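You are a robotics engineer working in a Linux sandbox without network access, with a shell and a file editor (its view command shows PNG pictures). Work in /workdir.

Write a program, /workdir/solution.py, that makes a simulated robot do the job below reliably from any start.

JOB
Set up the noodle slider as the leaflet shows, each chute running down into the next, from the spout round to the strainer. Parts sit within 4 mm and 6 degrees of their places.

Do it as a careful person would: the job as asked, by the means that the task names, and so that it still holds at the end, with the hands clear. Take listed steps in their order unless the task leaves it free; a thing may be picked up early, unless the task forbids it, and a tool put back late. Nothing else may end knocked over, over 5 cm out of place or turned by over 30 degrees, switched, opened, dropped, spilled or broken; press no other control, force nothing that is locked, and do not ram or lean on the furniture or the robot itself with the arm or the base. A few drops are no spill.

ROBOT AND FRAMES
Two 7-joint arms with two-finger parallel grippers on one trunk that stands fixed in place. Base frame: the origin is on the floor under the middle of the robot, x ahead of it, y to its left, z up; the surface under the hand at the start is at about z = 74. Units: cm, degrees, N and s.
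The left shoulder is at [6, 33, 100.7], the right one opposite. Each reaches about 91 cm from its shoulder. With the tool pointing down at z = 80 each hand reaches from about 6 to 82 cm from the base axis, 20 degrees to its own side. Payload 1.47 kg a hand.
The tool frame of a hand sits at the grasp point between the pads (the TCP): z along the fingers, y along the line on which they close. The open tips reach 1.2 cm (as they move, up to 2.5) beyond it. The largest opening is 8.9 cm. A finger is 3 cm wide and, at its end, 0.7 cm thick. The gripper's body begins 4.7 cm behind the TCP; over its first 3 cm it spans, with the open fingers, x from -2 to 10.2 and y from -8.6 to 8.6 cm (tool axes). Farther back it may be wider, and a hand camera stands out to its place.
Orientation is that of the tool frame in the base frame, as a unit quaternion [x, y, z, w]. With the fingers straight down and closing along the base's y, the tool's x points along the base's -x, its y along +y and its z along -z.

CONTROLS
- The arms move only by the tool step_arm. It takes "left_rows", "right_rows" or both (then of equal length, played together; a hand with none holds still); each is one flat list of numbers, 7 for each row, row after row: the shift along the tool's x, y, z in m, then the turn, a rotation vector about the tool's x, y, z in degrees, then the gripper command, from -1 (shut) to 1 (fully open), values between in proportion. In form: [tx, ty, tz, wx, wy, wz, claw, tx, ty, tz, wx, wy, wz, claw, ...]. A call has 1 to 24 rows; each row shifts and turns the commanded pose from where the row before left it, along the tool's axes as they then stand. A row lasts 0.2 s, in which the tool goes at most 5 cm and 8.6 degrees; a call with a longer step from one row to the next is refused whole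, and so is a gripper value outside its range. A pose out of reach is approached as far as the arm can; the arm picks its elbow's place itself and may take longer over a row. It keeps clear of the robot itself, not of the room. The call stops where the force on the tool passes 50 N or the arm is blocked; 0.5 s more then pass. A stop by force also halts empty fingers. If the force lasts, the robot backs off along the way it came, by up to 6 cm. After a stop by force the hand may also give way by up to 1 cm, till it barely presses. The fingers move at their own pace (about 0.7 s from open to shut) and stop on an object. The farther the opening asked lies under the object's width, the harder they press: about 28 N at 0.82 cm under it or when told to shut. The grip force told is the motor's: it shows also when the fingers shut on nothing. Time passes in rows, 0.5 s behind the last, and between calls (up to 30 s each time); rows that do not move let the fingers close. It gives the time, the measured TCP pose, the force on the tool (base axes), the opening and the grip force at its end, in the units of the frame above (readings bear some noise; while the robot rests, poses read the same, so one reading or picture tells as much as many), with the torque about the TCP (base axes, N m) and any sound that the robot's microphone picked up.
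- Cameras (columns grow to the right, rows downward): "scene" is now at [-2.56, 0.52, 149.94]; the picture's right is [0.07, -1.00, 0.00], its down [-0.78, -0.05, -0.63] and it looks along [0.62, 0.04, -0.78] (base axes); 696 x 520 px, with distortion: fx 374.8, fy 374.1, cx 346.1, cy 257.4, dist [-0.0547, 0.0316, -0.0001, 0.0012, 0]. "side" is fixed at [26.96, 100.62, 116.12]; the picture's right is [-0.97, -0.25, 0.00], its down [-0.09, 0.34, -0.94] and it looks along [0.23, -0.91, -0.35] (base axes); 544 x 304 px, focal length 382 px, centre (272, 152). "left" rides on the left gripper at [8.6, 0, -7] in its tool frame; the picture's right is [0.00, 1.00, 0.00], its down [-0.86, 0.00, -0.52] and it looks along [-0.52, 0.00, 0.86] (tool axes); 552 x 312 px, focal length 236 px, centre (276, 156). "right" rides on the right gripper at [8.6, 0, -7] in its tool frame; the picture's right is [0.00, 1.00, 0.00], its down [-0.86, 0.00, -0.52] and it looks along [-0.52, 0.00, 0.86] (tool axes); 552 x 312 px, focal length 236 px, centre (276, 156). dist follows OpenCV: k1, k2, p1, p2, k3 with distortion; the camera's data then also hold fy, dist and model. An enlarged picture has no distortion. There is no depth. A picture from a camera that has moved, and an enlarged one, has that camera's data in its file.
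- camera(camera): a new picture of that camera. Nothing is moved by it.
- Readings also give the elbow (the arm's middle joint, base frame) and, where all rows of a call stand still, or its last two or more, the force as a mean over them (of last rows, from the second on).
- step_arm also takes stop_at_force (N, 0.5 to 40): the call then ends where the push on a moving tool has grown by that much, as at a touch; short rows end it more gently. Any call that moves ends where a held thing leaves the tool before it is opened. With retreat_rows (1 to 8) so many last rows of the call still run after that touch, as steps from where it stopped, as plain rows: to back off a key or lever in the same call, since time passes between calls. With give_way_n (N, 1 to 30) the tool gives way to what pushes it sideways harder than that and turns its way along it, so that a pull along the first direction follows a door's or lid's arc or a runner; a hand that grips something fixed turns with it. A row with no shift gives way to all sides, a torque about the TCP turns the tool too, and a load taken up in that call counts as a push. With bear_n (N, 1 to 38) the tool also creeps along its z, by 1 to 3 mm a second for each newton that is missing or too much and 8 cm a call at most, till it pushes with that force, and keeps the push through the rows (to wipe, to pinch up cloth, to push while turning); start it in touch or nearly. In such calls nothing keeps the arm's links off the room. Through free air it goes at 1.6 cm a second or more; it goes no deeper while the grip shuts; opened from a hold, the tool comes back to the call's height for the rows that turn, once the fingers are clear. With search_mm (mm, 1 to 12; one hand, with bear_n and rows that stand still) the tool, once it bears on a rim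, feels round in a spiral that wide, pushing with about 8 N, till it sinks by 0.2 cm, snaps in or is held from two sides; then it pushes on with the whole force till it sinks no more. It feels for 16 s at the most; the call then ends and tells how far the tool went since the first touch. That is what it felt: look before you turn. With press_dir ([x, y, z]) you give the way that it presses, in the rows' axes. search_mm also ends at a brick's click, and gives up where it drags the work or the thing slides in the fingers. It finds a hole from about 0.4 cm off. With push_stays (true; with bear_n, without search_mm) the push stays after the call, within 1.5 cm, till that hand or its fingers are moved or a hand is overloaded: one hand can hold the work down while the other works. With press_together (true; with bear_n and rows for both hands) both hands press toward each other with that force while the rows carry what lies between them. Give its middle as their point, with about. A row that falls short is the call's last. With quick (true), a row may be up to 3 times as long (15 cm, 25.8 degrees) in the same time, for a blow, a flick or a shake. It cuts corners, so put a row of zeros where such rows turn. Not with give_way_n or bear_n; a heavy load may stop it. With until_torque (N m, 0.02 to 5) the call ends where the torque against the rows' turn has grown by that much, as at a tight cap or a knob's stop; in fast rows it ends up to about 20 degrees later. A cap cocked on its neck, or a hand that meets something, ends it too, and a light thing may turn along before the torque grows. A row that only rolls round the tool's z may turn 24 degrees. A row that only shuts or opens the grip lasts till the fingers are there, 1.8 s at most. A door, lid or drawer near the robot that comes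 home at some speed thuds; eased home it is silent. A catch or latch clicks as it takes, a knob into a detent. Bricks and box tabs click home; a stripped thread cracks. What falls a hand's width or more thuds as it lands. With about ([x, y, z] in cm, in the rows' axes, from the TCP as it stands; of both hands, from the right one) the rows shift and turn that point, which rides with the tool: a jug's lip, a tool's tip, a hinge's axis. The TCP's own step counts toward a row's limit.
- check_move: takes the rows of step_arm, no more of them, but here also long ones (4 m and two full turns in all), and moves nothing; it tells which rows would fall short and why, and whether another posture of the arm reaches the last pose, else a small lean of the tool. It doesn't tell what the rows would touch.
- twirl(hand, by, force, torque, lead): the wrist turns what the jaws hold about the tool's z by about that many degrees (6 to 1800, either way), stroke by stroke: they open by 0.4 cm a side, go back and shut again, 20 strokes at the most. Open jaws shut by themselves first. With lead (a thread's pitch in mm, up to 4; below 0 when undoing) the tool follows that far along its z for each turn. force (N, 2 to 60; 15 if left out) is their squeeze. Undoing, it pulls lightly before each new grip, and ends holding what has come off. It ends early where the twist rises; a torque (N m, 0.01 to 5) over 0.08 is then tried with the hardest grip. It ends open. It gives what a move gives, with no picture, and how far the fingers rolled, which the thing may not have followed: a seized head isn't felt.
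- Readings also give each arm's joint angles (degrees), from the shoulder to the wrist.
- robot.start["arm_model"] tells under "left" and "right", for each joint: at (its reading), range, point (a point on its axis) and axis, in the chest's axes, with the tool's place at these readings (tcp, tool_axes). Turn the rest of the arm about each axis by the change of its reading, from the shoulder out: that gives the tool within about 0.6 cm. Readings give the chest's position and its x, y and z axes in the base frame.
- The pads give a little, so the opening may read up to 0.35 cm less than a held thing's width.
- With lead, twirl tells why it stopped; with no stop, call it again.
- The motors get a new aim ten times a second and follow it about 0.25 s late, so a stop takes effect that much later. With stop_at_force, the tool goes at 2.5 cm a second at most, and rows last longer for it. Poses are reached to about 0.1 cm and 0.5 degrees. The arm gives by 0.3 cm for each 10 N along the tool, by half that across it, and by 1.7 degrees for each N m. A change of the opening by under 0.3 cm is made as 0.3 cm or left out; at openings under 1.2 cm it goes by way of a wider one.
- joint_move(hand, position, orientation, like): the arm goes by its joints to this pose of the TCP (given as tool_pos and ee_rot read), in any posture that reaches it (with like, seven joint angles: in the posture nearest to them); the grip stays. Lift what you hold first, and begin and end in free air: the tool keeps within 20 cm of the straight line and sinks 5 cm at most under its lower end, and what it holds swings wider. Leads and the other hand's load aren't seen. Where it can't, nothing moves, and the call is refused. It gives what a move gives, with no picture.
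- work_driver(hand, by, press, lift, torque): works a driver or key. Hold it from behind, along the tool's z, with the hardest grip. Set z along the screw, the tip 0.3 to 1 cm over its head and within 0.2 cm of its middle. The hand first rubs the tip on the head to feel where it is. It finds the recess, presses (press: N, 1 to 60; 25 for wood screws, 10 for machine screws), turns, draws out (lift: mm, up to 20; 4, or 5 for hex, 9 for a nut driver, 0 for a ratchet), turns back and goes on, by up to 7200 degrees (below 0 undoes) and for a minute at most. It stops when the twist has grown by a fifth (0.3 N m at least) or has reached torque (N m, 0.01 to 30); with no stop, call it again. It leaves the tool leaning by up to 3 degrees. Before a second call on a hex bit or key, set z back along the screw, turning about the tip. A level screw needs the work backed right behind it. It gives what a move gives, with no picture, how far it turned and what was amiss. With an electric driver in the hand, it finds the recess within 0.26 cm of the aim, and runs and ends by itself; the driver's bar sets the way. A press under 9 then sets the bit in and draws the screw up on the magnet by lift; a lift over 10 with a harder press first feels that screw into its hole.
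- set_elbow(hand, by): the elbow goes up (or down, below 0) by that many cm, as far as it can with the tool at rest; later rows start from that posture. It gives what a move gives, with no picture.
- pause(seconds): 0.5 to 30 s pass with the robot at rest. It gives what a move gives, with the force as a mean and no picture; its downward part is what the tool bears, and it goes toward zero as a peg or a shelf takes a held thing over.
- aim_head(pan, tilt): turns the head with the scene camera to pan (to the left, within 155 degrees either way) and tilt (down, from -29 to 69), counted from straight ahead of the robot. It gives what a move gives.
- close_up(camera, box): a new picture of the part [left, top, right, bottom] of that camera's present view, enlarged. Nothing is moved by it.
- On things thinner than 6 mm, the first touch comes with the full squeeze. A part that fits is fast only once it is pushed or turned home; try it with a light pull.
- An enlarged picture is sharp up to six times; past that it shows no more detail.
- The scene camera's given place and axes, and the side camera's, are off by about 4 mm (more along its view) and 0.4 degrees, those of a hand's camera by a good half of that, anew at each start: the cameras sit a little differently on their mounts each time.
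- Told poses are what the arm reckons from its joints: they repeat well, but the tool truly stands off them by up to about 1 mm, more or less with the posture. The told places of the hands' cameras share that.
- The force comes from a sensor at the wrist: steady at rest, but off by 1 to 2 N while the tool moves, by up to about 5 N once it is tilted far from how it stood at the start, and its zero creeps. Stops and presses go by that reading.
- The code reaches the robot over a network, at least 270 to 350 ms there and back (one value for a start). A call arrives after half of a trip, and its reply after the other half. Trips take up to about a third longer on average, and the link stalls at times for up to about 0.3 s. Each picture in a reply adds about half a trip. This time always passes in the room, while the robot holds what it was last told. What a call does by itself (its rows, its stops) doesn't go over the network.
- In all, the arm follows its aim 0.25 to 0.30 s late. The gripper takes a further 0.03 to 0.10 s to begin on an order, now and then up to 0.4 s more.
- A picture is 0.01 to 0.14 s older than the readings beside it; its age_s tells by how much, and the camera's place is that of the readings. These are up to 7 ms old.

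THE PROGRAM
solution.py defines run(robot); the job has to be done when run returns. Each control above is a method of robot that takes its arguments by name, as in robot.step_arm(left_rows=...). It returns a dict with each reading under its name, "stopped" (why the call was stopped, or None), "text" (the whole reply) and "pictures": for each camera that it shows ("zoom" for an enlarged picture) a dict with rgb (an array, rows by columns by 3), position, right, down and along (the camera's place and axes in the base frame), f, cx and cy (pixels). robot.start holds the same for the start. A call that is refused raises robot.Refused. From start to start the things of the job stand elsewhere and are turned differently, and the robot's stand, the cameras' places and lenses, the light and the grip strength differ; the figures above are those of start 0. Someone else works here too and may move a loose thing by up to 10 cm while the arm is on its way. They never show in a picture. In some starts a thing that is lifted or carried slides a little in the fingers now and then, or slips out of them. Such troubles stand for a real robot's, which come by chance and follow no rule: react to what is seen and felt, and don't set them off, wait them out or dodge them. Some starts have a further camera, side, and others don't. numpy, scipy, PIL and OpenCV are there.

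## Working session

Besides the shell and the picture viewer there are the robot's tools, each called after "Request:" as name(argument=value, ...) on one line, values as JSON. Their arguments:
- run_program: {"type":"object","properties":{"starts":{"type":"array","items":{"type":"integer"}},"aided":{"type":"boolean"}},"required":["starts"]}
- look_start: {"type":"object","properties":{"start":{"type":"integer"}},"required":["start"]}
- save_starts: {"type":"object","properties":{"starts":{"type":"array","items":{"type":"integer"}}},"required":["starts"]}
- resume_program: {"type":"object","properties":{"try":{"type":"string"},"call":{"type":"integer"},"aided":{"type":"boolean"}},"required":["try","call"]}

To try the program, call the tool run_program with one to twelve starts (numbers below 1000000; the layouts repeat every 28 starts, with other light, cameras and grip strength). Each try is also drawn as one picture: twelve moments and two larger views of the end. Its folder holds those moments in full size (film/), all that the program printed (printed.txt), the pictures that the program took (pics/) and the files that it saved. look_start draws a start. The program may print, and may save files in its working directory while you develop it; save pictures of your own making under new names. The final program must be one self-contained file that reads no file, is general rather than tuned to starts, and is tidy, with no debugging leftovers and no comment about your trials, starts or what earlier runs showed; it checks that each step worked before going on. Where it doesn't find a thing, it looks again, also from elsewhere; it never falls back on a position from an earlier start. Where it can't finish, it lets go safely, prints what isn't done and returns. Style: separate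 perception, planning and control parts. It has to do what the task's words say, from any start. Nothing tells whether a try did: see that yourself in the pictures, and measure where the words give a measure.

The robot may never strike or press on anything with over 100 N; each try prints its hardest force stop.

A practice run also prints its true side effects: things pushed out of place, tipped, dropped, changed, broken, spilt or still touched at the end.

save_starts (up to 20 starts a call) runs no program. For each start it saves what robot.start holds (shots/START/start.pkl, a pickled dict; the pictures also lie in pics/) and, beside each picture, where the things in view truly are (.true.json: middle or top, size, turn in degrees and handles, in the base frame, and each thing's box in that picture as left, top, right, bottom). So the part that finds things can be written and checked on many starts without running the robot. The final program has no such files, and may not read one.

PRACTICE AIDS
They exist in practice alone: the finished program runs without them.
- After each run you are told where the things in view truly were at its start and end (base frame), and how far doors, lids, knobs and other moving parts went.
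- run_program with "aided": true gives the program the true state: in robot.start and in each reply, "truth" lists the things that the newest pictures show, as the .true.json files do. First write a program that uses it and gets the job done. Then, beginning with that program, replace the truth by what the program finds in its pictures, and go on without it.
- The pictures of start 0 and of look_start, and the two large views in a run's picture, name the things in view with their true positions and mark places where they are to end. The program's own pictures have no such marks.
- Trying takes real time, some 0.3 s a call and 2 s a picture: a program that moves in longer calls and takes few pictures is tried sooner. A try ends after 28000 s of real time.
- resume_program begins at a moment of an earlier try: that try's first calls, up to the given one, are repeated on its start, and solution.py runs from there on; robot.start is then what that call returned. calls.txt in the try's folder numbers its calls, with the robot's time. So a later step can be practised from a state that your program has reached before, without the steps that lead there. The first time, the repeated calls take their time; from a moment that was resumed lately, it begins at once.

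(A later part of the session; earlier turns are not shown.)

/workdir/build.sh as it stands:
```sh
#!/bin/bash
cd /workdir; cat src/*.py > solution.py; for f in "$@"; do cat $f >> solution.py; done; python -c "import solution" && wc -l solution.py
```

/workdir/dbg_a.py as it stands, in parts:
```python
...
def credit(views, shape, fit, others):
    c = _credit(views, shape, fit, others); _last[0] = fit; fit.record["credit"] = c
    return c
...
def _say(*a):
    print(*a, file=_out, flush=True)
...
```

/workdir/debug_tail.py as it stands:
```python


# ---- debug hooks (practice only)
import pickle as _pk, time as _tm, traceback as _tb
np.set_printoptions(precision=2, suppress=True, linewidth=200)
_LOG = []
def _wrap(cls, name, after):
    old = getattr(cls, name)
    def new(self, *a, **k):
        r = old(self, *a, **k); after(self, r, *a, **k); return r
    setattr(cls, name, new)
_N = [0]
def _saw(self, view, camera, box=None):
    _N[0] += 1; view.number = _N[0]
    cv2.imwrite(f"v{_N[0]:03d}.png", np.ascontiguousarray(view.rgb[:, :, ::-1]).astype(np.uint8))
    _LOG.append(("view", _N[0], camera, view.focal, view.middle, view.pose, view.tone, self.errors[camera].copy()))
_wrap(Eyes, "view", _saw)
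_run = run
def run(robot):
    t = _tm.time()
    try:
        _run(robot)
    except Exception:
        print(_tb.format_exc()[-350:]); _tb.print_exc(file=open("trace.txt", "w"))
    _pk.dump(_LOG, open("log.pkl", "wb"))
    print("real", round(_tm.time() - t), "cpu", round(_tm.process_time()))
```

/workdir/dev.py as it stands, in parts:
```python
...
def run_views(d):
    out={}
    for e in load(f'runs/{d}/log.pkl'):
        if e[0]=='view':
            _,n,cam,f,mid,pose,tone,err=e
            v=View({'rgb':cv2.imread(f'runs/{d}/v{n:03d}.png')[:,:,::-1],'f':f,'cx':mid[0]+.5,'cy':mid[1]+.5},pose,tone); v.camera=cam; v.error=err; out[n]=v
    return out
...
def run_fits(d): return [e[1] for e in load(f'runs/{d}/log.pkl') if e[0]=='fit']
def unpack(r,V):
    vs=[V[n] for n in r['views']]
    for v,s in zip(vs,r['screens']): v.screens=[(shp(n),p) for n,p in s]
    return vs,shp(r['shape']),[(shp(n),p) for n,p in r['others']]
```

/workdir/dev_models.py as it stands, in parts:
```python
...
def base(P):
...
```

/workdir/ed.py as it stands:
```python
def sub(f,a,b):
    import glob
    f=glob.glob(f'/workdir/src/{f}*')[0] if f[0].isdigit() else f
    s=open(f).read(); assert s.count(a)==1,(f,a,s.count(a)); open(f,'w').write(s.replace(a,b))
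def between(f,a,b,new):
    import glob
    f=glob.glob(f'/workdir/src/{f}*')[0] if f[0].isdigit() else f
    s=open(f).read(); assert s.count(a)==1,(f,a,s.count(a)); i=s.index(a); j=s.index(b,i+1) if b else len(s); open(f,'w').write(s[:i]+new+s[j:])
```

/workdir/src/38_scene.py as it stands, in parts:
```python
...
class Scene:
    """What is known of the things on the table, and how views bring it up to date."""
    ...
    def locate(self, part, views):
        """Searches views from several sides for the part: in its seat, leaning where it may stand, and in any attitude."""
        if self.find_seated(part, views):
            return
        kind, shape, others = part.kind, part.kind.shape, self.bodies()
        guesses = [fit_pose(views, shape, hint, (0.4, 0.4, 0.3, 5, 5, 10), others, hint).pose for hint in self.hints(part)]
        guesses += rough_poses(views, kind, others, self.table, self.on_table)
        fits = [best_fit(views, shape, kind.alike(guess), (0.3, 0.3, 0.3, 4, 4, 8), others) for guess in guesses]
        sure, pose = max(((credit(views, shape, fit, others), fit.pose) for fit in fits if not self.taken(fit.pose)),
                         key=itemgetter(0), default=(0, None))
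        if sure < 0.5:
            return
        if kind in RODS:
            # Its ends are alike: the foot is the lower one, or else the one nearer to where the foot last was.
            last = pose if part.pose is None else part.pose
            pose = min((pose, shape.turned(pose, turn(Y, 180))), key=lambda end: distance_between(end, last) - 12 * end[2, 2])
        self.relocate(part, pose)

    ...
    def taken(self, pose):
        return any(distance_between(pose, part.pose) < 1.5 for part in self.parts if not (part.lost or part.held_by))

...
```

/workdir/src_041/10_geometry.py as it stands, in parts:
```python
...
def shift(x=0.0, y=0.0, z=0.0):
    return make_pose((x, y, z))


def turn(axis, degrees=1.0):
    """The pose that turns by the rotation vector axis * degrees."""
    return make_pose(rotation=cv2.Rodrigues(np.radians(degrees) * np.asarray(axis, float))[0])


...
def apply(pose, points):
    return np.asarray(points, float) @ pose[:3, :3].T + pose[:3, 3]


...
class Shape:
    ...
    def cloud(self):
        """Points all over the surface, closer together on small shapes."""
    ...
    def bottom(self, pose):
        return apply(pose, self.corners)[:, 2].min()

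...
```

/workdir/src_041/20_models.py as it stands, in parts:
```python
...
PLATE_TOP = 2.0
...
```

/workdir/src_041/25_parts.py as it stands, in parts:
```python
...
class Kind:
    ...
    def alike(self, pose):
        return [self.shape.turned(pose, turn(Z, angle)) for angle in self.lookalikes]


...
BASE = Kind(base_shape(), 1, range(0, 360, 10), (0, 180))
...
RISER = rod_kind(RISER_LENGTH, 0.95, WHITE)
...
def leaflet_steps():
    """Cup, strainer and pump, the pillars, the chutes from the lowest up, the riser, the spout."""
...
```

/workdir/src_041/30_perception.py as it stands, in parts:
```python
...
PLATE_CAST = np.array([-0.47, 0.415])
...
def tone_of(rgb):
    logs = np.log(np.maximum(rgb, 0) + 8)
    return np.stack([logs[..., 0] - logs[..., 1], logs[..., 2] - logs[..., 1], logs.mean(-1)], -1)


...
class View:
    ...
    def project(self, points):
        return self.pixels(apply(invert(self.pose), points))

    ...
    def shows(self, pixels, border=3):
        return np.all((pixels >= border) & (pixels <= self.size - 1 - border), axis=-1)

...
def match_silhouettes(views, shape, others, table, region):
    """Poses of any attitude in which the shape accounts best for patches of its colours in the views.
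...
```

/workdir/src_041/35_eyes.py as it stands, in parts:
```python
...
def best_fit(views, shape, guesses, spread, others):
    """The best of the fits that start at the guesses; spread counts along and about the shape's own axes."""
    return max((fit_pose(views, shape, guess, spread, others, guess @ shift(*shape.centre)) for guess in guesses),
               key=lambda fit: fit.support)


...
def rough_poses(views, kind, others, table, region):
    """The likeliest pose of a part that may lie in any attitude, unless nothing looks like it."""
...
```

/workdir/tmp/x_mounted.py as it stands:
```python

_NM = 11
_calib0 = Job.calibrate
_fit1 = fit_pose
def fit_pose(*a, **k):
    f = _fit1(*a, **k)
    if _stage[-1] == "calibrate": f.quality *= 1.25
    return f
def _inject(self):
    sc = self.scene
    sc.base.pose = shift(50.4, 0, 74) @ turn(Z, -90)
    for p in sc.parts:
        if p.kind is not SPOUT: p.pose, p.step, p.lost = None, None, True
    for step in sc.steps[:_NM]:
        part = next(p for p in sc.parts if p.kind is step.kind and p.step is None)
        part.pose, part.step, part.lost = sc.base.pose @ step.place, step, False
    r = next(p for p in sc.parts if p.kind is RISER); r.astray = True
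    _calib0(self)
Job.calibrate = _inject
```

```bash
cd /workdir && python - <<'E'
from ed import *
sub('38','''        sure, pose = max(((credit(views, shape, fit, others), fit.pose) for fit in fits if not self.taken(fit.pose)),
                         key=itemgetter(0), default=(0, None))
''','''        fits = [fit for fit in fits if shape.bottom(fit.pose) > self.table - 0.7 and not self.taken(fit.pose)]
        sure, pose = max(((credit(views, shape, fit, others), fit.pose) for fit in fits), key=itemgetter(0), default=(0, None))
''')
E
grep -n "def bottom" -A4 src/*.py; grep -n "HOLDER_HOLES\|PEG_LENGTH =" src/2*.py
cat >> tmp/x_mounted.py <<'E'
def _recast(self, r, camera, views, fits, *a):
    plate, colours = BASE.shape.cloud[np.isclose(BASE.shape.cloud[:, 2], PLATE_TOP)], []
    for view, fit in zip(views, fits):
        pixels = view.project(apply(fit.pose, plate))
        columns, rows = np.round(pixels[view.shows(pixels)]).astype(int).T
        colours.append(view.rgb[rows, columns])
    t = tone_of(np.vstack(colours)); t = t[(t[:, 1] - t[:, 0] > 0.05) & (t[:, 2] > 4.3)]
    self.casts[camera] = np.median(t, axis=0)[:2] - PLATE_CAST
    _say("cast", camera, self.casts[camera], len(t))
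_wrap(Eyes, "calibrate", _recast)
E
cat > tmp/q2.py <<'E'
from dev import *
d='044_start25'; V=run_views(d); F=run_fits(d)
for key in ([38,39,40],[41,42,43]):
    r=[r for r in F if r['views']==key][-1]; vs,S,others=unpack(r,V)
    for v in vs: v.tone=np.r_[0.29,-0.38,v.tone[2]]
    sc=Scene(leaflet_steps()); sc.base.pose=shift(50.36,-0.1,74.02)@turn(Z,-90)
    m=match_silhouettes(vs,S,others,74.02,sc.on_table); print([round(s,2) for s,p in m[:3]],apply(m[0][1],S.centre))
    for p in rough_poses(vs,RISER,others,74.02,sc.on_table):
        f=best_fit(vs,S,RISER.alike(p),(0.3,0.3,0.3,4,4,8),others); print(apply(f.pose,S.centre),f.pose[:3,2],credit(vs,S,f,others),S.bottom(f.pose))
E
./py tmp/q2.py; ./build.sh debug_tail.py dbg_a.py tmp/x_mounted.py
```

```text
src/10_geometry.py:124:    def bottom(self, pose):
src/10_geometry.py-125-        return apply(pose, self.corners)[:, 2].min()
src/10_geometry.py-126-
src/10_geometry.py-127-    def turned(self, pose, rotation):
src/10_geometry.py-128-        """The pose with the shape turned about its own middle."""
src/20_models.py:7:PEG_LENGTH = 1.3
src/20_models.py:22:HOLDER_HOLES = [shift(x, 0, 2) for x in np.linspace(-10.8, 10.8, 5)]
src/20_models.py:97:    return Shape([block((-13, -3.6, 0), (13, 3.6, 2), BEECH), *map(hole_mark, HOLDER_HOLES)])
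[np.float64(0.82), np.float64(0.82), np.float64(0.82)] [44.12 12.1  79.47]
[44.56 12.26 80.86] [ 0.31  0.95 -0.  ] 0.8943821791490162 79.89467838849104
[np.float64(0.5), np.float64(0.49), np.float64(0.49)] [44.37 13.14 80.19]
[44.59 12.24 80.96] [0.31 0.95 0.01] 0.8520170697784136 79.93845275197617
2431 solution.py
```

Request:
resume_program(try="041_start25", call=829)

```text
start 25: the program ran to its end; ended at 2057 s after 226 calls; force stops 0; side effects: none; picture: runs/045_start25/film.png
truly, at the start (base frame, cm): shortest pillar middle [67.2, 11.0, 76.8], turned 110.0 degrees; noodle chute middle [36.5, -26.3, 76.4], turned 92.0 degrees; short pillar middle [59.0, 41.0, 79.7], turned -73.0 degrees; noodle chute middle [36.6, -40.4, 76.4], turned 161.0 degrees; tall pillar middle [63.9, 25.6, 82.0], turned -73.0 degrees; noodle chute middle [32.4, -7.7, 76.4], turned 114.0 degrees; tallest pillar middle [60.7, 35.9, 84.2], turned -73.0 degrees; noodle chute middle [64.2, -25.9, 76.4], turned -24.0 degrees; water pump middle [32.7, 29.5, 76.0], turned 42.0 degrees; noodle strainer middle [38.1, 50.6, 75.6], turned 121.0 degrees; dipping cup middle [48.0, 24.6, 76.8], turned 82.0 degrees; riser pipe middle [57.4, 46.2, 85.0], turned -73.0 degrees; water spout middle [31.8, 18.4, 76.1], turned 50.0 degrees; slider base middle [50.3, 0.0, 76.6], turned -90.0 degrees; pillar holder middle [60.7, 35.9, 75.0], turned -73.0 degrees
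truly, at the end (base frame, cm): shortest pillar middle [44.0, -5.5, 77.5], turned 90.0 degrees; noodle chute middle [44.0, -5.6, 81.4], turned 92.0 degrees; short pillar middle [52.6, -11.0, 79.7], turned -180.0 degrees; noodle chute middle [58.1, -2.5, 90.4], turned -90.0 degrees; tall pillar middle [58.0, -2.5, 82.0], turned -90.0 degrees; noodle chute middle [52.6, -11.0, 85.9], turned -180.0 degrees; tallest pillar middle [49.5, 3.0, 84.2], turned -90.0 degrees; noodle chute middle [49.5, 3.0, 94.9], turned 0.0 degrees; water pump middle [44.0, 10.5, 78.0], turned 0.0 degrees; noodle strainer middle [44.0, 3.0, 77.6], turned 117.0 degrees; dipping cup middle [56.0, 10.6, 78.8], turned 81.0 degrees; riser pipe middle [44.1, 10.1, 89.0], turned -180.0 degrees; water spout middle [44.2, 5.9, 99.8], turned -90.0 degrees
The noodle slider is set up.
real 823 cpu 98
```

```bash
cd /workdir && cut -c1-220 runs/045_start25/detail.txt | sed -n 5,75p; ./build.sh debug_tail.py dbg_a.py
```

```text
   survey v 9 lost ['leaflet', 'chute', 'chute', 'riser pipe', 'tall pillar', 'short pillar', 'pump', 'strainer', 'shortest pillar'] changed [('carton', 85.6, -55.7, 78.9, 88, 0), ('pillar ho', 62.4, 35.8, 75.3, 107, 0),
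cast left [ 0.31 -0.38] 1220
cast right [ 0.24 -0.35] 950
cast scene [ 0.32 -0.38] 464
('scene', array([ 0.2 ,  0.77, -0.14]), array([-0.43, -0.06,  0.15])) ('left', array([-0.09, -0.06, -0.15]), array([0.11, 0.08, 0.08])) ('right', array([ 0.02, -0.05, -0.19]), array([ 0.09, -0.09, -0.06])) [50.35 -0.1  7
   review lost strainer v [23, 24, 25] q 0.54 f 0.21 s 0.14 c 0.25 d[-0.18 -0.07  0.02] r[ 0.  -0.  -0.3]
   survey v 22 lost ['riser pipe', 'strainer'] changed [('carton', 83.0, -55.1, 78.8, 88, 0), ('leaflet', 85.1, -7.5, 87.2, -87, 0), ('pillar ho', 60.6, 35.7, 75.2, 107, 0), ('spout', 31.7, 18.4, 75.9, 49, 0)]
   review lost strainer v [27, 28, 29] q 0.62 f 0.26 s 0.15 c 0.34 d[-0.23 -0.12  0.02] r[ 0.  -0.  -0.3]
   survey v 26 lost ['riser pipe', 'strainer'] changed []
   review lost strainer v [31, 32, 33] q 0.60 f 0.23 s 0.15 c 0.31 d[-0.08 -0.03  0.04] r[ 0. -0.  0.]
   survey v 30 lost ['riser pipe', 'strainer'] changed []
   traces of riser pipe [[44.0, 11.7, 81.2], [45.3, 12.8, 79.8]]
   locate v [38, 39, 40] ('riser pip', 44.5, 12.3, 80.8, -18, 90)
     last fit v [38, 39, 40] q 0.90 f 0.86 s 0.54 c 0.90 d[ 0.   -0.    0.01] r[-0.1 -0.5 -0. ]
   traces of strainer []
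== riser pipe call 85 t 1746.1
   seat v [45, 46] q 0.75 f 0.70 s 0.39 c -1.00 d[ 0.12  0.02 -0.12] r[-0.  -0.1 -0.2]
   measure v [47, 48] q 0.90 f 0.90 s 0.53 c 0.90 d[-0.27 -0.07  0.3 ] r[ 9.2 27.7 -0.1]
   plan right cost 0.4 gap 1.80 w 1.90 slant 2 set by left J [ 50  40   4  72  -5  68 -17] model J7 -18 elbow off 1
   measure v [49, 50] q 0.94 f 0.94 s 0.56 c 0.94 d[-0.   -0.    0.01] r[0.2 0.1 0. ]
   opening 0.00 -> 1.88 F [0.1, 0.2, -0.1] call 102
   HANDOVER call 103
   hold v [51, 52] q 0.82 f 0.78 s 0.47 c 0.82 d[-0.08  0.24 -0.05] r[0.2 0.  0.2]
   meeting [ 55.   -32.    84.01] cost 3.0 slants 45 45 lean 0
   hold v [53, 54] q 0.69 f 0.60 s 0.20 c 0.69 d[-0.   -0.17  0.25] r[-3.   0.6  0.5]
   measure v [55, 56] q 0.98 f 0.89 s 0.60 c 0.98 d[ 0.03  0.03 -0.07] r[ 0.   0.1 -0.1]
   plan left cost 0.0 gap 1.80 w 1.90 slant 48 set by left J [ 7 43 44 89 20 30 28] model J7 8 elbow off 9
   measure v [57, 58] q 0.87 f 0.74 s 0.42 c 0.87 d[-0.03 -0.06  0.01] r[-0.   0.1  0.1]
   opening 0.00 -> 1.88 F [0.1, 0.8, -1.3] call 119
   opening 3.48 -> 3.44 F [-0.2, -1.2, 0.9] call 120
   left at J [ -2  34 -33 100  53  88  35] model J7 43 elbow off 6
   set in at [44.1  10.51 78.58] call 124
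   hold v [59, 60] q 0.80 f 0.79 s 0.36 c 0.80 d[-0.07  0.01  0.05] r[-0.1  0.3 -0. ]
   hold v [61, 62] q 0.82 f 0.77 s 0.33 c 0.82 d[0.01 0.01 0.02] r[ 0.1 -0.   8.1]
   HOLD MOVED d[-0.01 -0.01 -0.02] r[ 0.1 -0.1 -8.1]
   poke False 1.65 aim [0. 0.] touch [0.33 1.02] <-0.2 [0.01 0.01 0.01] a0.1 -1.5 1.2 4.9 10.2 -1.6
   hold v [63, 64] q 0.80 f 0.65 s 0.34 c 0.80 d[-0.05  0.02  0.01] r[0.1 0.1 0.1]
   poke False 1.65 aim [0.   0.04] touch [0.12 0.91] <-0.1 [0.06 0.03 0.03] a0.2 -1.5 1.2 4.9 10.4 -1.7
   poke True 0.00 aim [ 0.   -0.09] touch [0.63 1.18] <-0.1 [ 0.04  0.   -0.  ] a0.3 -1.5 -1.5 -1.7 -1.6 -1.6 -1.6 0.5 4.9 8.3 11.8 2.7
   hold v [65, 66] q 0.76 f 0.65 s 0.27 c 0.76 d[-0.08 -0.01 -0.  ] r[-0.   0.3 -0. ]
   opening 3.48 -> 3.48 F [0.3, 0.3, -1.2] call 163
   left at J [-10  -9  38 112   6  76 -73] model J7 -68 elbow off 3
   measure v [67, 68] q 1.00 f 1.00 s 0.69 c 1.00 d[ 0.11 -0.04  0.14] r[ 0.3 -0.2  0.3]
   SITS True [ 0.07 -0.1   0.14] [ 0.3 -0.2  0.3]
   survey v 69 lost [] changed []
== spout call 173 t 1955.5
   seat v [73, 74] q 0.97 f 0.95 s 0.60 c -1.00 d[-0.01  0.06 -0.15] r[-0.1  0.   0. ]
   measure v [75, 76] q 0.97 f 0.76 s 0.65 c 0.97 d[ 0.15 -0.01 -0.25] r[ 0.2 -0.1  0. ]
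   plan left cost 1.8 gap 0.98 w 2.22 slant 0 set by left J [ 18 -24  20 162  12  41  77] model J7 86 elbow off 4
   measure v [77, 78] q 0.99 f 0.97 s 0.69 c 0.99 d[-0.   -0.02  0.11] r[0.1 0.  0.2]
   opening 0.00 -> 2.2 F [0.3, 0.2, -1.0] call 188
   set in at [44.14 10.46 97.87] call 189
   hold v [79, 80] q 0.93 f 0.82 s 0.58 c 0.93 d[ 0.02 -0.02  0.04] r[-0.5 -0.1  0.4]
   hold v [81, 82] q 0.93 f 0.86 s 0.50 c 0.93 d[ 0.01 -0.   -0.02] r[-0.1  0.  -0.3]
   poke True 0.00 aim [0. 0.] touch [-0.81  0.37] <0.2 [-0.03  0.05 -0.02] a0.3 -1.3 -1.1 -1.3 -1.2 -1.3 -1.3 -1.3 1.5 4.5 8.8 3.1
   hold v [83, 84] q 0.93 f 0.88 s 0.48 c 0.93 d[-0. -0.  0.] r[-0.  0. -0.]
   opening 3.80 -> 3.84 F [0.2, 0.4, -1.0] call 216
   left at J [ 36  -4  -2 103  -3  83 -56] model J7 -56 elbow off 0
   measure v [85, 86] q 0.96 f 0.79 s 0.56 c 0.96 d[-0.44  0.08 -0.18] r[-0.7 -1.5 -0.2]
   SITS True [ 0.17  0.1  -0.13] [-0.7  0.3 -0. ]
   survey v 87 lost [] changed []
2402 solution.py
```

Request:
run_program(starts=[20,48,76,47,52,25])

```text
start 20: the program ran to its end; ended at 1793 s after 948 calls; force stops 0; side effects: none; picture: runs/046_start20/film.png
truly, at the start (base frame, cm): shortest pillar middle [54.8, -0.2, 76.8], turned 69.0 degrees; noodle chute middle [55.0, -44.2, 76.4], turned 163.0 degrees; short pillar middle [73.8, 19.2, 79.7], turned -99.0 degrees; noodle chute middle [46.9, -15.9, 76.4], turned -87.0 degrees; tall pillar middle [71.3, 3.2, 82.0], turned -99.0 degrees; noodle chute middle [68.6, -45.0, 76.4], turned 104.0 degrees; tallest pillar middle [73.0, 13.9, 84.2], turned -99.0 degrees; noodle chute middle [78.9, -48.4, 76.4], turned 84.0 degrees; water pump middle [81.9, -27.4, 76.0], turned -117.0 degrees; noodle strainer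 middle [61.8, 21.5, 75.6], turned 70.0 degrees; dipping cup middle [52.6, 16.2, 76.8], turned -117.0 degrees; riser pipe middle [74.7, 24.6, 85.0], turned -99.0 degrees; water spout middle [54.4, 8.2, 76.1], turned 180.0 degrees; slider base middle [65.3, -20.0, 76.6], turned -90.0 degrees
truly, at the end (base frame, cm): shortest pillar middle [15.1, -11.6, 5.7], turned -143.0 degrees; noodle chute middle [55.0, -44.2, 76.4], turned 163.0 degrees; short pillar middle [73.8, 19.2, 79.7], turned -99.0 degrees; noodle chute middle [46.9, -15.9, 76.4], turned -87.0 degrees; tall pillar middle [71.3, 3.2, 82.0], turned -99.0 degrees; noodle chute middle [68.6, -45.0, 76.4], turned 104.0 degrees; tallest pillar middle [73.0, 13.9, 84.2], turned -99.0 degrees; noodle chute middle [78.9, -48.4, 76.4], turned 84.0 degrees; water pump middle [59.0, -9.4, 78.0], turned 180.0 degrees; noodle strainer middle [59.0, -16.9, 77.6], turned 98.0 degrees; dipping cup middle [71.1, -9.4, 78.8], turned -117.0 degrees; riser pipe middle [74.7, 24.6, 85.0], turned -99.0 degrees; water spout middle [54.4, 8.2, 76.1], turned 180.0 degrees
At the shortest pillar: the shortest pillar doesn't show well in the fingers.
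At the shortest pillar: the seat for the shortest pillar isn't where it should be.
At the shortest pillar: the seat for the shortest pillar isn't where it should be.
At the shortest pillar: the seat for the shortest pillar isn't where it should be.
At the shortest pillar: the shortest pillar doesn't show well in the fingers.
At the shortest pillar: no grasp takes the part to its place.
At the shortest pillar: no grasp takes the part to its place.
At the shortest pillar: no grasp takes the part to its place.
Not done: shortest pillar, tallest pillar, tall pillar, short pillar, chute on the shortest pillar, chute on the short pillar, chute on the tall pillar, chute on the tallest pillar, riser pipe, spout.
real 2878 cpu 177

start 48: the program ran to its end; ended at 1924 s after 1006 calls; force stops 0; side effects: none; picture: runs/046_start48/film.png
truly, at the start (base frame, cm): shortest pillar middle [54.8, -0.2, 76.8], turned 69.0 degrees; noodle chute middle [55.0, -44.2, 76.4], turned 163.0 degrees; short pillar middle [73.8, 19.2, 79.7], turned -99.0 degrees; noodle chute middle [46.9, -15.9, 76.4], turned -87.0 degrees; tall pillar middle [71.3, 3.2, 82.0], turned -99.0 degrees; noodle chute middle [68.6, -45.0, 76.4], turned 104.0 degrees; tallest pillar middle [73.0, 13.9, 84.2], turned -99.0 degrees; noodle chute middle [78.9, -48.4, 76.4], turned 84.0 degrees; water pump middle [81.9, -27.4, 76.0], turned -117.0 degrees; noodle strainer middle [61.8, 21.5, 75.6], turned 70.0 degrees; dipping cup middle [52.6, 16.2, 76.8], turned -117.0 degrees; riser pipe middle [74.7, 24.6, 85.0], turned -99.0 degrees; water spout middle [54.4, 8.2, 76.1], turned 180.0 degrees; slider base middle [65.3, -20.0, 76.6], turned -90.0 degrees
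truly, at the end (base frame, cm): shortest pillar middle [58.7, -25.3, 77.5], turned 90.0 degrees; noodle chute middle [58.7, -25.3, 81.4], turned 90.0 degrees; short pillar middle [67.1, -30.9, 79.7], turned -90.0 degrees; noodle chute middle [72.7, -22.4, 90.4], turned -90.0 degrees; tall pillar middle [72.7, -22.4, 82.0], turned -90.0 degrees; noodle chute middle [67.1, -30.9, 85.9], turned 180.0 degrees; tallest pillar middle [64.2, -16.8, 84.2], turned -90.0 degrees; noodle chute middle [64.3, -16.8, 94.9], turned 0.0 degrees; water pump middle [58.8, -9.1, 78.0], turned 180.0 degrees; noodle strainer middle [58.7, -16.7, 77.6], turned 84.0 degrees; dipping cup middle [70.8, -9.3, 78.8], turned -123.0 degrees; riser pipe middle [58.7, -9.5, 89.0], turned -90.0 degrees; water spout middle [58.7, -13.7, 99.8], turned -90.0 degrees
At the chute on the tallest pillar: the left hand can't take over the chute.
The noodle slider is set up.
real 3276 cpu 139

start 76: the program ran to its end; ended at 1581 s after 837 calls; force stops 0; side effects: none; picture: runs/046_start76/film.png
truly, at the start (base frame, cm): shortest pillar middle [54.8, -0.2, 76.8], turned 69.0 degrees; noodle chute middle [55.0, -44.2, 76.4], turned 163.0 degrees; short pillar middle [73.8, 19.2, 79.7], turned -99.0 degrees; noodle chute middle [46.9, -15.9, 76.4], turned -87.0 degrees; tall pillar middle [71.3, 3.2, 82.0], turned -99.0 degrees; noodle chute middle [68.6, -45.0, 76.4], turned 104.0 degrees; tallest pillar middle [73.0, 13.9, 84.2], turned -99.0 degrees; noodle chute middle [78.9, -48.4, 76.4], turned 84.0 degrees; water pump middle [81.9, -27.4, 76.0], turned -117.0 degrees; noodle strainer middle [61.8, 21.5, 75.6], turned 70.0 degrees; dipping cup middle [52.6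, 16.2, 76.8], turned -117.0 degrees; riser pipe middle [74.7, 24.6, 85.0], turned -99.0 degrees; water spout middle [54.4, 8.2, 76.1], turned 180.0 degrees; slider base middle [65.3, -20.0, 76.6], turned -90.0 degrees; pillar holder middle [73.0, 13.9, 75.0], turned -99.0 degrees
truly, at the end (base frame, cm): shortest pillar middle [59.0, -25.5, 77.5], turned 90.0 degrees; noodle chute middle [59.0, -25.5, 81.4], turned 90.0 degrees; short pillar middle [67.5, -31.0, 79.7], turned -90.0 degrees; noodle chute middle [73.0, -22.5, 90.4], turned -90.0 degrees; tall pillar middle [73.0, -22.5, 82.0], turned -90.0 degrees; noodle chute middle [67.5, -31.0, 85.9], turned 180.0 degrees; tallest pillar middle [64.5, -17.0, 84.2], turned -90.0 degrees; noodle chute middle [64.5, -17.0, 94.9], turned 0.0 degrees; water pump middle [59.0, -9.3, 78.0], turned 180.0 degrees; noodle strainer middle [59.0, -16.9, 77.6], turned 90.0 degrees; dipping cup middle [71.0, -9.4, 78.8], turned -119.0 degrees; riser pipe middle [59.1, -9.7, 89.0], turned -90.0 degrees; water spout middle [59.1, -13.9, 99.8], turned -90.0 degrees
At the strainer: the strainer doesn't sit right.
At the chute on the tallest pillar: the left hand can't take over the chute.
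The noodle slider is set up.
real 2650 cpu 151

start 47: the program ran to its end; ended at 1379 s after 733 calls; force stops 0; side effects: none; picture: runs/046_start47/film.png
truly, at the start (base frame, cm): shortest pillar middle [45.2, 20.9, 76.8], turned -45.0 degrees; noodle chute middle [47.8, -29.9, 76.4], turned 82.0 degrees; short pillar middle [75.2, 25.7, 79.7], turned -118.0 degrees; noodle chute middle [55.6, -41.3, 76.4], turned -84.0 degrees; tall pillar middle [67.5, 11.4, 82.0], turned -118.0 degrees; noodle chute middle [64.7, -42.2, 76.4], turned 90.0 degrees; tallest pillar middle [72.6, 20.9, 84.2], turned -118.0 degrees; noodle chute middle [79.0, -42.9, 76.4], turned -3.0 degrees; water pump middle [56.6, 16.8, 76.0], turned -3.0 degrees; noodle strainer middle [46.8, 29.8, 75.6], turned 110.0 degrees; dipping cup middle [61.8, 42.4, 76.8], turned -12.0 degrees; riser pipe middle [77.7, 30.5, 85.0], turned -118.0 degrees; water spout middle [48.1, 7.7, 76.1], turned -148.0 degrees; slider base middle [65.3, -10.0, 76.6], turned -90.0 degrees
truly, at the end (base frame, cm): shortest pillar middle [59.0, -15.5, 77.5], turned 0.0 degrees; noodle chute middle [59.0, -15.5, 81.4], turned 90.0 degrees; short pillar middle [67.5, -21.0, 79.7], turned -180.0 degrees; noodle chute middle [67.5, -21.0, 85.9], turned -180.0 degrees; tall pillar middle [72.9, -12.5, 82.0], turned -90.0 degrees; noodle chute middle [72.9, -12.5, 90.4], turned -90.0 degrees; tallest pillar middle [64.4, -7.0, 84.2], turned -90.0 degrees; noodle chute middle [64.4, -7.0, 94.9], turned 0.0 degrees; water pump middle [58.9, 0.5, 78.0], turned 0.0 degrees; noodle strainer middle [58.9, -7.0, 77.6], turned 110.0 degrees; dipping cup middle [70.9, 0.5, 78.8], turned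 -1.0 degrees; riser pipe middle [58.9, 0.1, 89.0], turned -90.0 degrees; water spout middle [58.9, -4.1, 99.8], turned -90.0 degrees
The noodle slider is set up.
real 2433 cpu 123

start 52: the program ran to its end; ended at 1362 s after 763 calls; force stops 0; side effects: none; picture: runs/046_start52/film.png
truly, at the start (base frame, cm): shortest pillar middle [37.8, 9.7, 76.8], turned -161.0 degrees; noodle chute middle [34.7, -41.7, 76.4], turned 81.0 degrees; short pillar middle [66.4, 15.4, 79.7], turned -93.0 degrees; noodle chute middle [48.2, -48.7, 76.4], turned 99.0 degrees; tall pillar middle [65.7, -0.8, 82.0], turned -93.0 degrees; noodle chute middle [62.3, -45.9, 76.4], turned -117.0 degrees; tallest pillar middle [66.2, 10.0, 84.2], turned -93.0 degrees; noodle chute middle [74.9, -36.0, 76.4], turned 94.0 degrees; water pump middle [36.3, -12.1, 76.0], turned -169.0 degrees; noodle strainer middle [48.1, 13.5, 75.6], turned 84.0 degrees; dipping cup middle [43.0, 29.1, 76.8], turned -139.0 degrees; riser pipe middle [66.7, 20.8, 85.0], turned -93.0 degrees; water spout middle [59.2, 33.6, 76.1], turned -5.0 degrees; slider base middle [55.3, -20.0, 76.6], turned -90.0 degrees; pillar holder middle [66.2, 10.0, 75.0], turned -93.0 degrees
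truly, at the end (base frame, cm): shortest pillar middle [48.9, -25.5, 77.5], turned -180.0 degrees; noodle chute middle [54.4, -17.0, 94.9], turned 0.0 degrees; short pillar middle [57.4, -31.0, 79.7], turned -90.0 degrees; noodle chute middle [57.4, -31.0, 85.9], turned -180.0 degrees; tall pillar middle [62.9, -22.5, 82.0], turned -90.0 degrees; noodle chute middle [62.9, -22.4, 90.4], turned -90.0 degrees; tallest pillar middle [54.5, -17.0, 84.2], turned -90.0 degrees; noodle chute middle [48.9, -25.5, 81.4], turned 90.0 degrees; water pump middle [49.0, -9.4, 78.0], turned -180.0 degrees; noodle strainer middle [48.9, -16.9, 77.6], turned 82.0 degrees; dipping cup middle [61.0, -9.4, 78.8], turned -135.0 degrees; riser pipe middle [48.9, -9.8, 89.0], turned -90.0 degrees; water spout middle [48.9, -13.9, 99.8], turned -90.0 degrees
The noodle slider is set up.
real 2445 cpu 126

start 25: the program ran to its end; ended at 1907 s after 1034 calls; force stops 0; side effects: none; picture: runs/046_start25/film.png
truly, at the start (base frame, cm): shortest pillar middle [67.2, 11.0, 76.8], turned 110.0 degrees; noodle chute middle [36.5, -26.3, 76.4], turned 92.0 degrees; short pillar middle [59.0, 41.0, 79.7], turned -73.0 degrees; noodle chute middle [36.6, -40.4, 76.4], turned 161.0 degrees; tall pillar middle [63.9, 25.6, 82.0], turned -73.0 degrees; noodle chute middle [32.4, -7.7, 76.4], turned 114.0 degrees; tallest pillar middle [60.7, 35.9, 84.2], turned -73.0 degrees; noodle chute middle [64.2, -25.9, 76.4], turned -24.0 degrees; water pump middle [32.7, 29.5, 76.0], turned 42.0 degrees; noodle strainer middle [38.1, 50.6, 75.6], turned 121.0 degrees; dipping cup middle [48.0, 24.6, 76.8], turned 82.0 degrees; riser pipe middle [57.4, 46.2, 85.0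], turned -73.0 degrees; water spout middle [31.8, 18.4, 76.1], turned 50.0 degrees; slider base middle [50.3, 0.0, 76.6], turned -90.0 degrees; pillar holder middle [60.7, 35.9, 75.0], turned -73.0 degrees
truly, at the end (base frame, cm): shortest pillar middle [44.0, -5.9, 77.5], turned 90.0 degrees; noodle chute middle [44.0, -5.9, 81.4], turned 90.0 degrees; short pillar middle [52.6, -11.3, 79.7], turned -179.0 degrees; noodle chute middle [58.0, -2.8, 90.4], turned -90.0 degrees; tall pillar middle [58.0, -2.7, 82.0], turned -90.0 degrees; noodle chute middle [52.6, -11.3, 85.9], turned -180.0 degrees; tallest pillar middle [49.4, 2.7, 84.2], turned -90.0 degrees; noodle chute middle [49.4, 2.6, 94.9], turned 0.0 degrees; water pump middle [43.9, 10.2, 78.0], turned 1.0 degrees; noodle strainer middle [43.9, 2.7, 77.6], turned 119.0 degrees; dipping cup middle [55.9, 10.4, 78.8], turned 78.0 degrees; riser pipe middle [44.0, 9.8, 89.0], turned -89.0 degrees; water spout middle [44.1, 5.6, 99.8], turned -89.0 degrees
The noodle slider is set up.
real 3535 cpu 134
```

```bash
cd /workdir && grep -n "== shortest" runs/046_start20/detail.txt | head; awk '/== shortest/{f=1} f' runs/046_start20/detail.txt | cut -c1-230 | head -120
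```

```text
84:== shortest pillar call 351 t 667.2
119:== shortest pillar call 480 t 901.5
124:== shortest pillar call 494 t 928.4
132:== shortest pillar call 513 t 962.5
140:== shortest pillar call 531 t 995.4
220:== shortest pillar call 898 t 1695.7
229:== shortest pillar call 923 t 1743.6
237:== shortest pillar call 948 t 1792.4
== shortest pillar call 351 t 667.2
   jump call 352 J [ 0  5  9 84 -1 91  1] model J7 0 elbow off 0
   seat v [68, 69] q 0.75 f 0.59 s 0.51 c -1.00 d[-0.73  0.15 -0.12] r[ 0.1 -0.   0.6]
   measure v [70] q 0.82 f 0.62 s 0.36 c 0.82 d[-0.84  0.03 -0.02] r[-0.1  0.  -0.6]
   measure v [71] q 0.88 f 0.61 s 0.41 c 0.88 d[ 0.07 -0.01  0.06] r[-0.  -0.1  3.7]
   plan right cost 0.1 gap 1.80 w 2.20 slant 0 set by right J [ 13  31  25  96 -15  56 -88] model J7 -98 elbow off 5
   measure v [72] q 0.78 f 0.43 s 0.36 c 0.78 d[ 0.04 -0.03 -0.01] r[-0.2 -0.  -0.8]
   opening 0.00 -> 2.18 F [-0.5, 0.1, 0.2] call 365
   set in at [ 58.89 -25.61  74.71] call 366
   hold v [73] q 0.61 f 0.37 s 0.26 c 0.61 d[ 0.04 -0.04 -0.17] r[ 0.2 -0.4  1.4]
   hold v [74] q 0.43 f 0.33 s 0.14 c 0.43 d[-0.01  0.01 -0.02] r[0.2 0.1 1.3]
   poke False 1.30 aim [0. 0.] touch [0.53 0.23] <1.5 [ 0.04  0.   -0.02] a0.3 0.0 0.0 1.5 6.0 9.1 -0.1
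   hold v [75] q 0.31 f 0.21 s 0.11 c 0.31 d[-0.03 -0.04 -0.02] r[-0.2  0.6 -1. ]
   poke False 1.29 aim [0.04 0.  ] touch [-0.27  0.41] <1.4 [-0.08  0.01  0.04] a0.5 0.0 0.1 0.1 3.8 8.7 -0.1
   poke False 1.30 aim [-0.09  0.  ] touch [-0.46 -0.29] <1.4 [-0.05 -0.02  0.05] a0.4 0.0 -0.2 0.4 3.4 8.3 -0.1
   poke False 1.29 aim [0.04 0.09] touch [ 0.48 -0.01] <1.4 [ 0.04  0.03 -0.01] a0.3 0.0 0.0 0.4 5.9 9.6 -0.1
   poke False 1.29 aim [ 0.   -0.13] touch [-0.23  0.16] <1.4 [ 0.01 -0.05  0.02] a0.2 -0.1 0.0 0.0 2.9 8.4 -0.3
   poke False 1.27 aim [-0.09  0.09] touch [-0.24  0.76] <1.4 [ 0.05  0.02 -0.02] a0.2 0.0 0.0 1.1 5.8 8.5 -0.3
   poke False 1.34 aim [ 0.13 -0.04] touch [ 0.46 -0.41] <1.4 [0.   0.02 0.06] a0.2 -0.1 0.0 0.0 2.9 6.5 11.7 -0.2
   hold v [76] q 0.30 f 0.13 s 0.12 c 0.27 d[0.02 0.02 0.04] r[ 0.  -0.5  0.7]
   !! call 437 the shortest pillar doesn't show well in the fingers
   PUT DOWN call 437
   hold v [77] q 0.47 f 0.38 s 0.14 c 0.47 d[ 0.05 -0.01 -0.01] r[ 0.1 -0.9 -0.4]
   set in at [ 48.   -32.    74.08] call 439
   hold v [78] q 0.47 f 0.39 s 0.14 c 0.47 d[0.   0.05 0.09] r[-0.3 -0.1 -0.4]
   hold v [79] q 0.50 f 0.28 s 0.20 c 0.50 d[ 0.02 -0.01 -0.06] r[-0.9  0.  -0.4]
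   poke True 0.00 aim [0. 0.] touch [ 0.23 -0.43] <1.5 [ 0.    0.07 -0.03] a0.3 0.2 0.1 0.0 -0.1 0.0 0.0 0.1 0.0 2.6 8.3 12.8 2.6
   hold v [80] q 0.57 f 0.40 s 0.19 c 0.57 d[ 0.01  0.02 -0.03] r[-0.   0.1 -0.3]
   opening 3.78 -> 3.78 F [-0.6, 0.6, 0.0] call 465
   left at J [ 11   0 -10 137   0  43 136] model J7 136 elbow off 0
   opening 4.78 -> 4.77 F [-0.6, 0.7, 0.1] call 467
   review lost pump v [82, 83, 84] q 0.36 f 0.28 s 0.08 c 0.03 d[-0.95  0.11 -0.01] r[ 0.  -0.   0.2]
   review lost strainer v [82, 83, 84] q 0.12 f 0.09 s 0.09 c 0.10 d[0.43 0.1  0.01] r[-0.   0.   0.1]
   survey v 81 lost ['pillar holder', 'pump', 'strainer'] changed [('base', 66.0, -20.2, 76.7, -90, 0), ('dipping c', 73.0, -10.1, 79.1, -91, 0), ('pump', 60.5, -9.7, 78.1, -91, 1), ('strainer', 60.7, -17.4, 77.8, -90, 3), ('short
   survey v 85 lost ['pillar holder'] changed []
== shortest pillar call 480 t 901.5
   seat v [89, 90] q 0.50 f 0.12 s 0.27 c -1.00 d[-0.3  -0.14  0.43] r[0.1 0.1 0.3]
   !! call 485 the seat for the shortest pillar isn't where it should be
   opening 2.47 -> 2.5 F [-0.5, 0.4, 0.2] call 486
   survey v 91 lost ['pillar holder'] changed []
== shortest pillar call 494 t 928.4
   seat v [95, 96] q 0.17 f 0.09 s 0.15 c -1.00 d[ 0.29 -0.17  0.06] r[ 0. -0.  0.]
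   !! call 500 the seat for the shortest pillar isn't where it should be
   opening 2.47 -> 2.5 F [-0.4, 0.3, 0.2] call 501
   review lost pump v [98, 99, 100] q 0.37 f 0.30 s 0.08 c 0.03 d[-0.94  0.12 -0.02] r[ 0.  -0.   0.3]
   review lost strainer v [98, 99, 100] q 0.16 f 0.12 s 0.11 c 0.14 d[-0.27 -0.01 -0.01] r[-0.   0.  -0.4]
   survey v 97 lost ['pillar holder', 'pump', 'strainer'] changed []
   survey v 101 lost ['pillar holder'] changed []
== shortest pillar call 513 t 962.5
   seat v [105, 106] q 0.24 f 0.17 s 0.32 c -1.00 d[ 0.31  0.11 -0.13] r[-0.   0.   0.4]
   !! call 518 the seat for the shortest pillar isn't where it should be
   opening 2.47 -> 2.5 F [-0.5, 0.3, 0.1] call 519
   review lost pump v [108, 109, 110] q 0.36 f 0.27 s 0.08 c 0.03 d[-0.95  0.12 -0.01] r[ 0.  -0.   0.3]
   review lost strainer v [108, 109, 110] q 0.20 f 0.12 s 0.10 c 0.16 d[-0.24 -0.28  0.  ] r[-0.  0. -0.]
   survey v 107 lost ['pillar holder', 'pump', 'strainer'] changed []
   survey v 111 lost ['pillar holder'] changed []
== shortest pillar call 531 t 995.4
   seat v [115, 116] q 0.62 f 0.18 s 0.36 c -1.00 d[-0.66  0.19  0.04] r[0.1 0.  0.4]
   measure v [117] q 0.48 f 0.26 s 0.19 c 0.48 d[-0.8   0.28  0.07] r[0.1 0.1 3.8]
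   measure v [118] q 0.77 f 0.61 s 0.28 c 0.77 d[-0.02  0.08  0.08] r[-0.2  0.   1.3]
   plan right cost 0.1 gap 1.80 w 2.20 slant 0 set by right J [  6   0  -5 137   0  43  69] model J7 69 elbow off 0
   measure v [119] q 0.69 f 0.40 s 0.21 c 0.69 d[-0.02  0.01  0.07] r[ 0.5  0.  -1.3]
   opening 0.00 -> 2.21 F [-0.4, 0.2, 0.3] call 545
   set in at [ 58.98 -25.57  74.82] call 546
   hold v [120] q 0.46 f 0.31 s 0.18 c 0.46 d[-0.89  1.86 -0.82] r[18.7  7.4  1.8]
   HOLD MOVED d[-2.05  0.13  2.62] r[  0.  -20.1  -1.9]
   hold v [121] q 0.38 f 0.29 s 0.17 c 0.38 d[-1.25 -0.17  0.02] r[-2.5  5.1  0.6]
   HOLD MOVED d[-1.15  0.2  -0.46] r[-2.2 -5.1 -1.5]
   poke False -0.83 aim [0. 0.] touch [-0.95  4.09] <1.4 [0.01 0.02 0.03] a0.2 0.1 0.0 0.0 0.1 -0.1 0.1 0.0 0.3 0.1 0.3 0.2 0.0
   hold v [122] q 0.30 f 0.21 s 0.17 c 0.30 d[-1.34  0.04 -0.55] r[-2.1 13.1  2.1]
   HOLD MOVED d[-2.48  0.16  2.07] r[ -1.6 -13.1  -2.4]
   poke False -0.92 aim [0. 0.] touch [-2.64 -0.5 ] <1.4 [-0.    0.    0.04] a0.1 0.1 0.2 0.2 0.1 0.1 0.2 0.2 0.2 0.2 0.2 0.3 0.1
   hold v [123] q 0.26 f 0.17 s 0.18 c 0.26 d[-0.07 -0.06 -0.16] r[-0.3  1.2 -0.8]
   !! call 585 the shortest pillar doesn't show well in the fingers
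   PUT DOWN call 585
   hold v [124] q 0.34 f 0.20 s 0.20 c 0.34 d[-0.11 -0.09  0.22] r[1.5 0.3 1.4]
   HOLD MOVED d[-1.42  0.31  1.62] r[ 2.  -0.5 -0.1]
   set in at [ 48.   -32.    74.08] call 587
   hold v [125] q 0.31 f 0.13 s 0.20 c 0.27 d[-0.05 -0.11  0.04] r[-0.6  0.2  0.3]
   hold v [126] q 0.63 f 0.47 s 0.26 c 0.63 d[ 0.24  0.36 -0.16] r[ 2.3 -1.   0.1]
   HOLD MOVED d[-0.41 -0.2  -0.1 ] r[ 0.7 -2.4  0.6]
   poke False -0.87 aim [0. 0.] touch [-1.1   2.43] <1.6 [ 0.06 -0.01  0.  ] a0.3 0.1 0.2 0.3 0.3 0.2 0.2 0.1 0.2 0.2 0.2 0.1 0.0
   hold v [127] q 0.63 f 0.49 s 0.26 c 0.63 d[-0.04  0.05 -0.01] r[ 0.4  0.4 -0. ]
   poke False -0.80 aim [0. 0.] touch [0.41 3.13] <1.5 [-0.03 -0.05  0.02] a0.2 0.2 0.1 -0.1 0.1 0.1 0.2 0.0 0.1 0.1 0.2 0.2 0.0
   hold v [128] q 0.67 f 0.50 s 0.26 c 0.67 d[ 0.02 -0.06 -0.94] r[ 0.1 -0.1 -0.8]
   HOLD MOVED d[-0.98  0.08  1.18] r[-0.5 -0.   0.7]
   poke False -0.81 aim [0. 0.] touch [1.01 1.41] <1.4 [-0.04 -0.04  0.05] a0.2 0.2 0.2 0.1 0.2 0.2 0.4 0.1 0.1 0.1 0.0 0.1 0.2
   hold v [129] q 0.63 f 0.47 s 0.25 c 0.63 d[ 0.05  0.01 -0.07] r[ 0.3 -0.5  0.7]
   poke False -0.88 aim [0. 0.] touch [ 0.36 -0.25] <1.5 [-0.01 -0.05  0.02] a0.2 0.1 0.2 0.3 0.2 0.3 0.0 0.0 0.1 0.1 0.2 0.1 -0.1
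   hold v [130] q 0.66 f 0.46 s 0.26 c 0.66 d[ 0.07 -0.03  0.03] r[-0.3 -0.4 -0.4]
   poke False -0.86 aim [0. 0.] touch [-1.22  0.66] <1.4 [-0.06 -0.01 -0.02] a0.2 0.1 0.1 0.1 0.1 0.2 0.1 0.1 0.0 0.0 0.1 0.3 0.1
   hold v [131] q 0.65 f 0.45 s 0.25 c 0.65 d[-0.1   0.03 -0.07] r[0.2 0.6 0.2]
   poke False -0.88 aim [0. 0.] touch [-1.28 -0.73] <1.4 [-0.01 -0.02 -0.  ] a0.3 0.1 0.1 0.0 -0.1 0.2 0.2 -0.1 0.1 0.1 0.1 -0.2 0.0
   hold v [132] q 0.64 f 0.52 s 0.26 c 0.64 d[0.06 0.01 0.04] r[ 0.  -0.6 -0.7]
   poke False -0.86 aim [0. 0.] touch [-1.56  0.45] <1.6 [-0.01 -0.03  0.08] a0.1 0.1 0.2 0.2 0.0 0.0 0.1 0.1 0.0 0.3 0.0 -0.1 0.0
   !! call 704 the shortest pillar doesn't go in
   set in at [ 48.   -32.    74.08] call 704
   hold v [133] q 0.63 f 0.46 s 0.25 c 0.63 d[-0.01 -0.09 -0.02] r[-0.9  0.2 -1.1]
   elbow by 3.5 J [ 51 -21 -33 150 -69  51 114] model J7 109 elbow off 6
   hold v [134] q 0.66 f 0.49 s 0.25 c 0.66 d[0.05 0.04 0.07] r[ 0.  -0.4  0.1]
   poke False -0.90 aim [0. 0.] touch [ 0.88 -0.85] <1.4 [ 0.04  0.   -0.02] a0.2 0.1 0.0 0.1 0.0 0.0 0.0 -0.1 0.1 0.1 0.0 0.0 -0.1
   hold v [135] q 0.63 f 0.50 s 0.25 c 0.63 d[-0.06 -0.06  0.14] r[-0.4 -0.1 -0.6]
   poke False -0.99 aim [0. 0.] touch [ 2.9  -1.15] <1.4 [ 0.   -0.02  0.01] a0.2 -0.1 -0.1 0.0 0.0 0.0 0.1 -0.1 0.0 0.0 -0.1 -0.1 -0.2
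   hold v [136] q 0.64 f 0.46 s 0.26 c 0.64 d[-0.05 -0.01 -0.05] r[ 0.3  0.2 -2. ]
   poke False -0.90 aim [0. 0.] touch [ 2.82 -3.32] <1.6 [-0.01  0.03 -0.  ] a0.1 -0.1 0.1 0.0 0.0 -0.1 -0.2 -0.3 -0.2 -0.1 -0.1 -0.2 -0.2
   hold v [137] q 0.64 f 0.47 s 0.25 c 0.64 d[0.03 0.08 0.08] r[ 0.7  0.1 -0.7]
   poke False -0.83 aim [0. 0.] touch [ 0.93 -0.1 ] <1.2 [ 0.05 -0.01 -0.02] a0.3 0.0 0.0 -0.1 -0.1 -0.2 -0.1 -0.1 0.0 0.0 0.0 -0.1 -0.1
   hold v [138] q 0.60 f 0.47 s 0.24 c 0.60 d[-0.04 -0.03 -0.08] r[-0.2  0.3  0.6]
   poke False -0.90 aim [0. 0.] touch [-0.13 -0.28] <1.2 [-0.04 -0.06 -0.07] a0.2 -0.2 0.0 -0.2 -0.2 -0.1 0.0 0.1 0.0 -0.1 0.0 -0.1 -0.1
   hold v [139] q 0.58 f 0.40 s 0.26 c 0.58 d[ 0.09  0.01 -0.43] r[ 0.6 -2.  -5.4]
   HOLD MOVED d[-0.24 -0.05  0.37] r[-2.2  1.2  5.2]
   poke False -0.99 aim [0. 0.] touch [ 2.37 -2.73] <1.3 [-0.04  0.01 -0.04] a0.1 0.1 -0.1 0.0 -0.1 0.0 0.1 -0.2 -0.1 0.0 -0.2 0.0 -0.2
   hold v [140] q 0.53 f 0.33 s 0.22 c 0.53 d[0.07 0.07 0.15] r[ 0.5 -0.3 -0.1]
   poke False -0.91 aim [0. 0.] touch [2.05 1.27] <1.3 [-0.02 -0.14 -0.02] a0.5 0.1 0.1 0.0 0.0 -0.1 0.2 0.0 0.1 0.1 0.1 0.1 -0.1
   !! call 825 the shortest pillar doesn't go in
   NOTE call 827 heard: thud
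   opening 3.81 -> 3.78 F [-0.7, -0.2, 0.0] call 827
   left at J [ 54 -23 -28 152 -66  55 114] model J7 108 elbow off 6
   opening 4.78 -> 4.77 F [-0.7, -0.4, 0.1] call 829
   survey v 141 lost ['pillar holder', 'shortest pillar'] changed [('base', 65.9, -20.2, 76.8, -90, 0), ('dipping c', 73.7, -10.4, 79.2, -92, 0), ('pump', 61.2, -9.8, 78.2, -91, 1), ('strainer', 61.3, -17.5, 77.9, -91, 3)]
```

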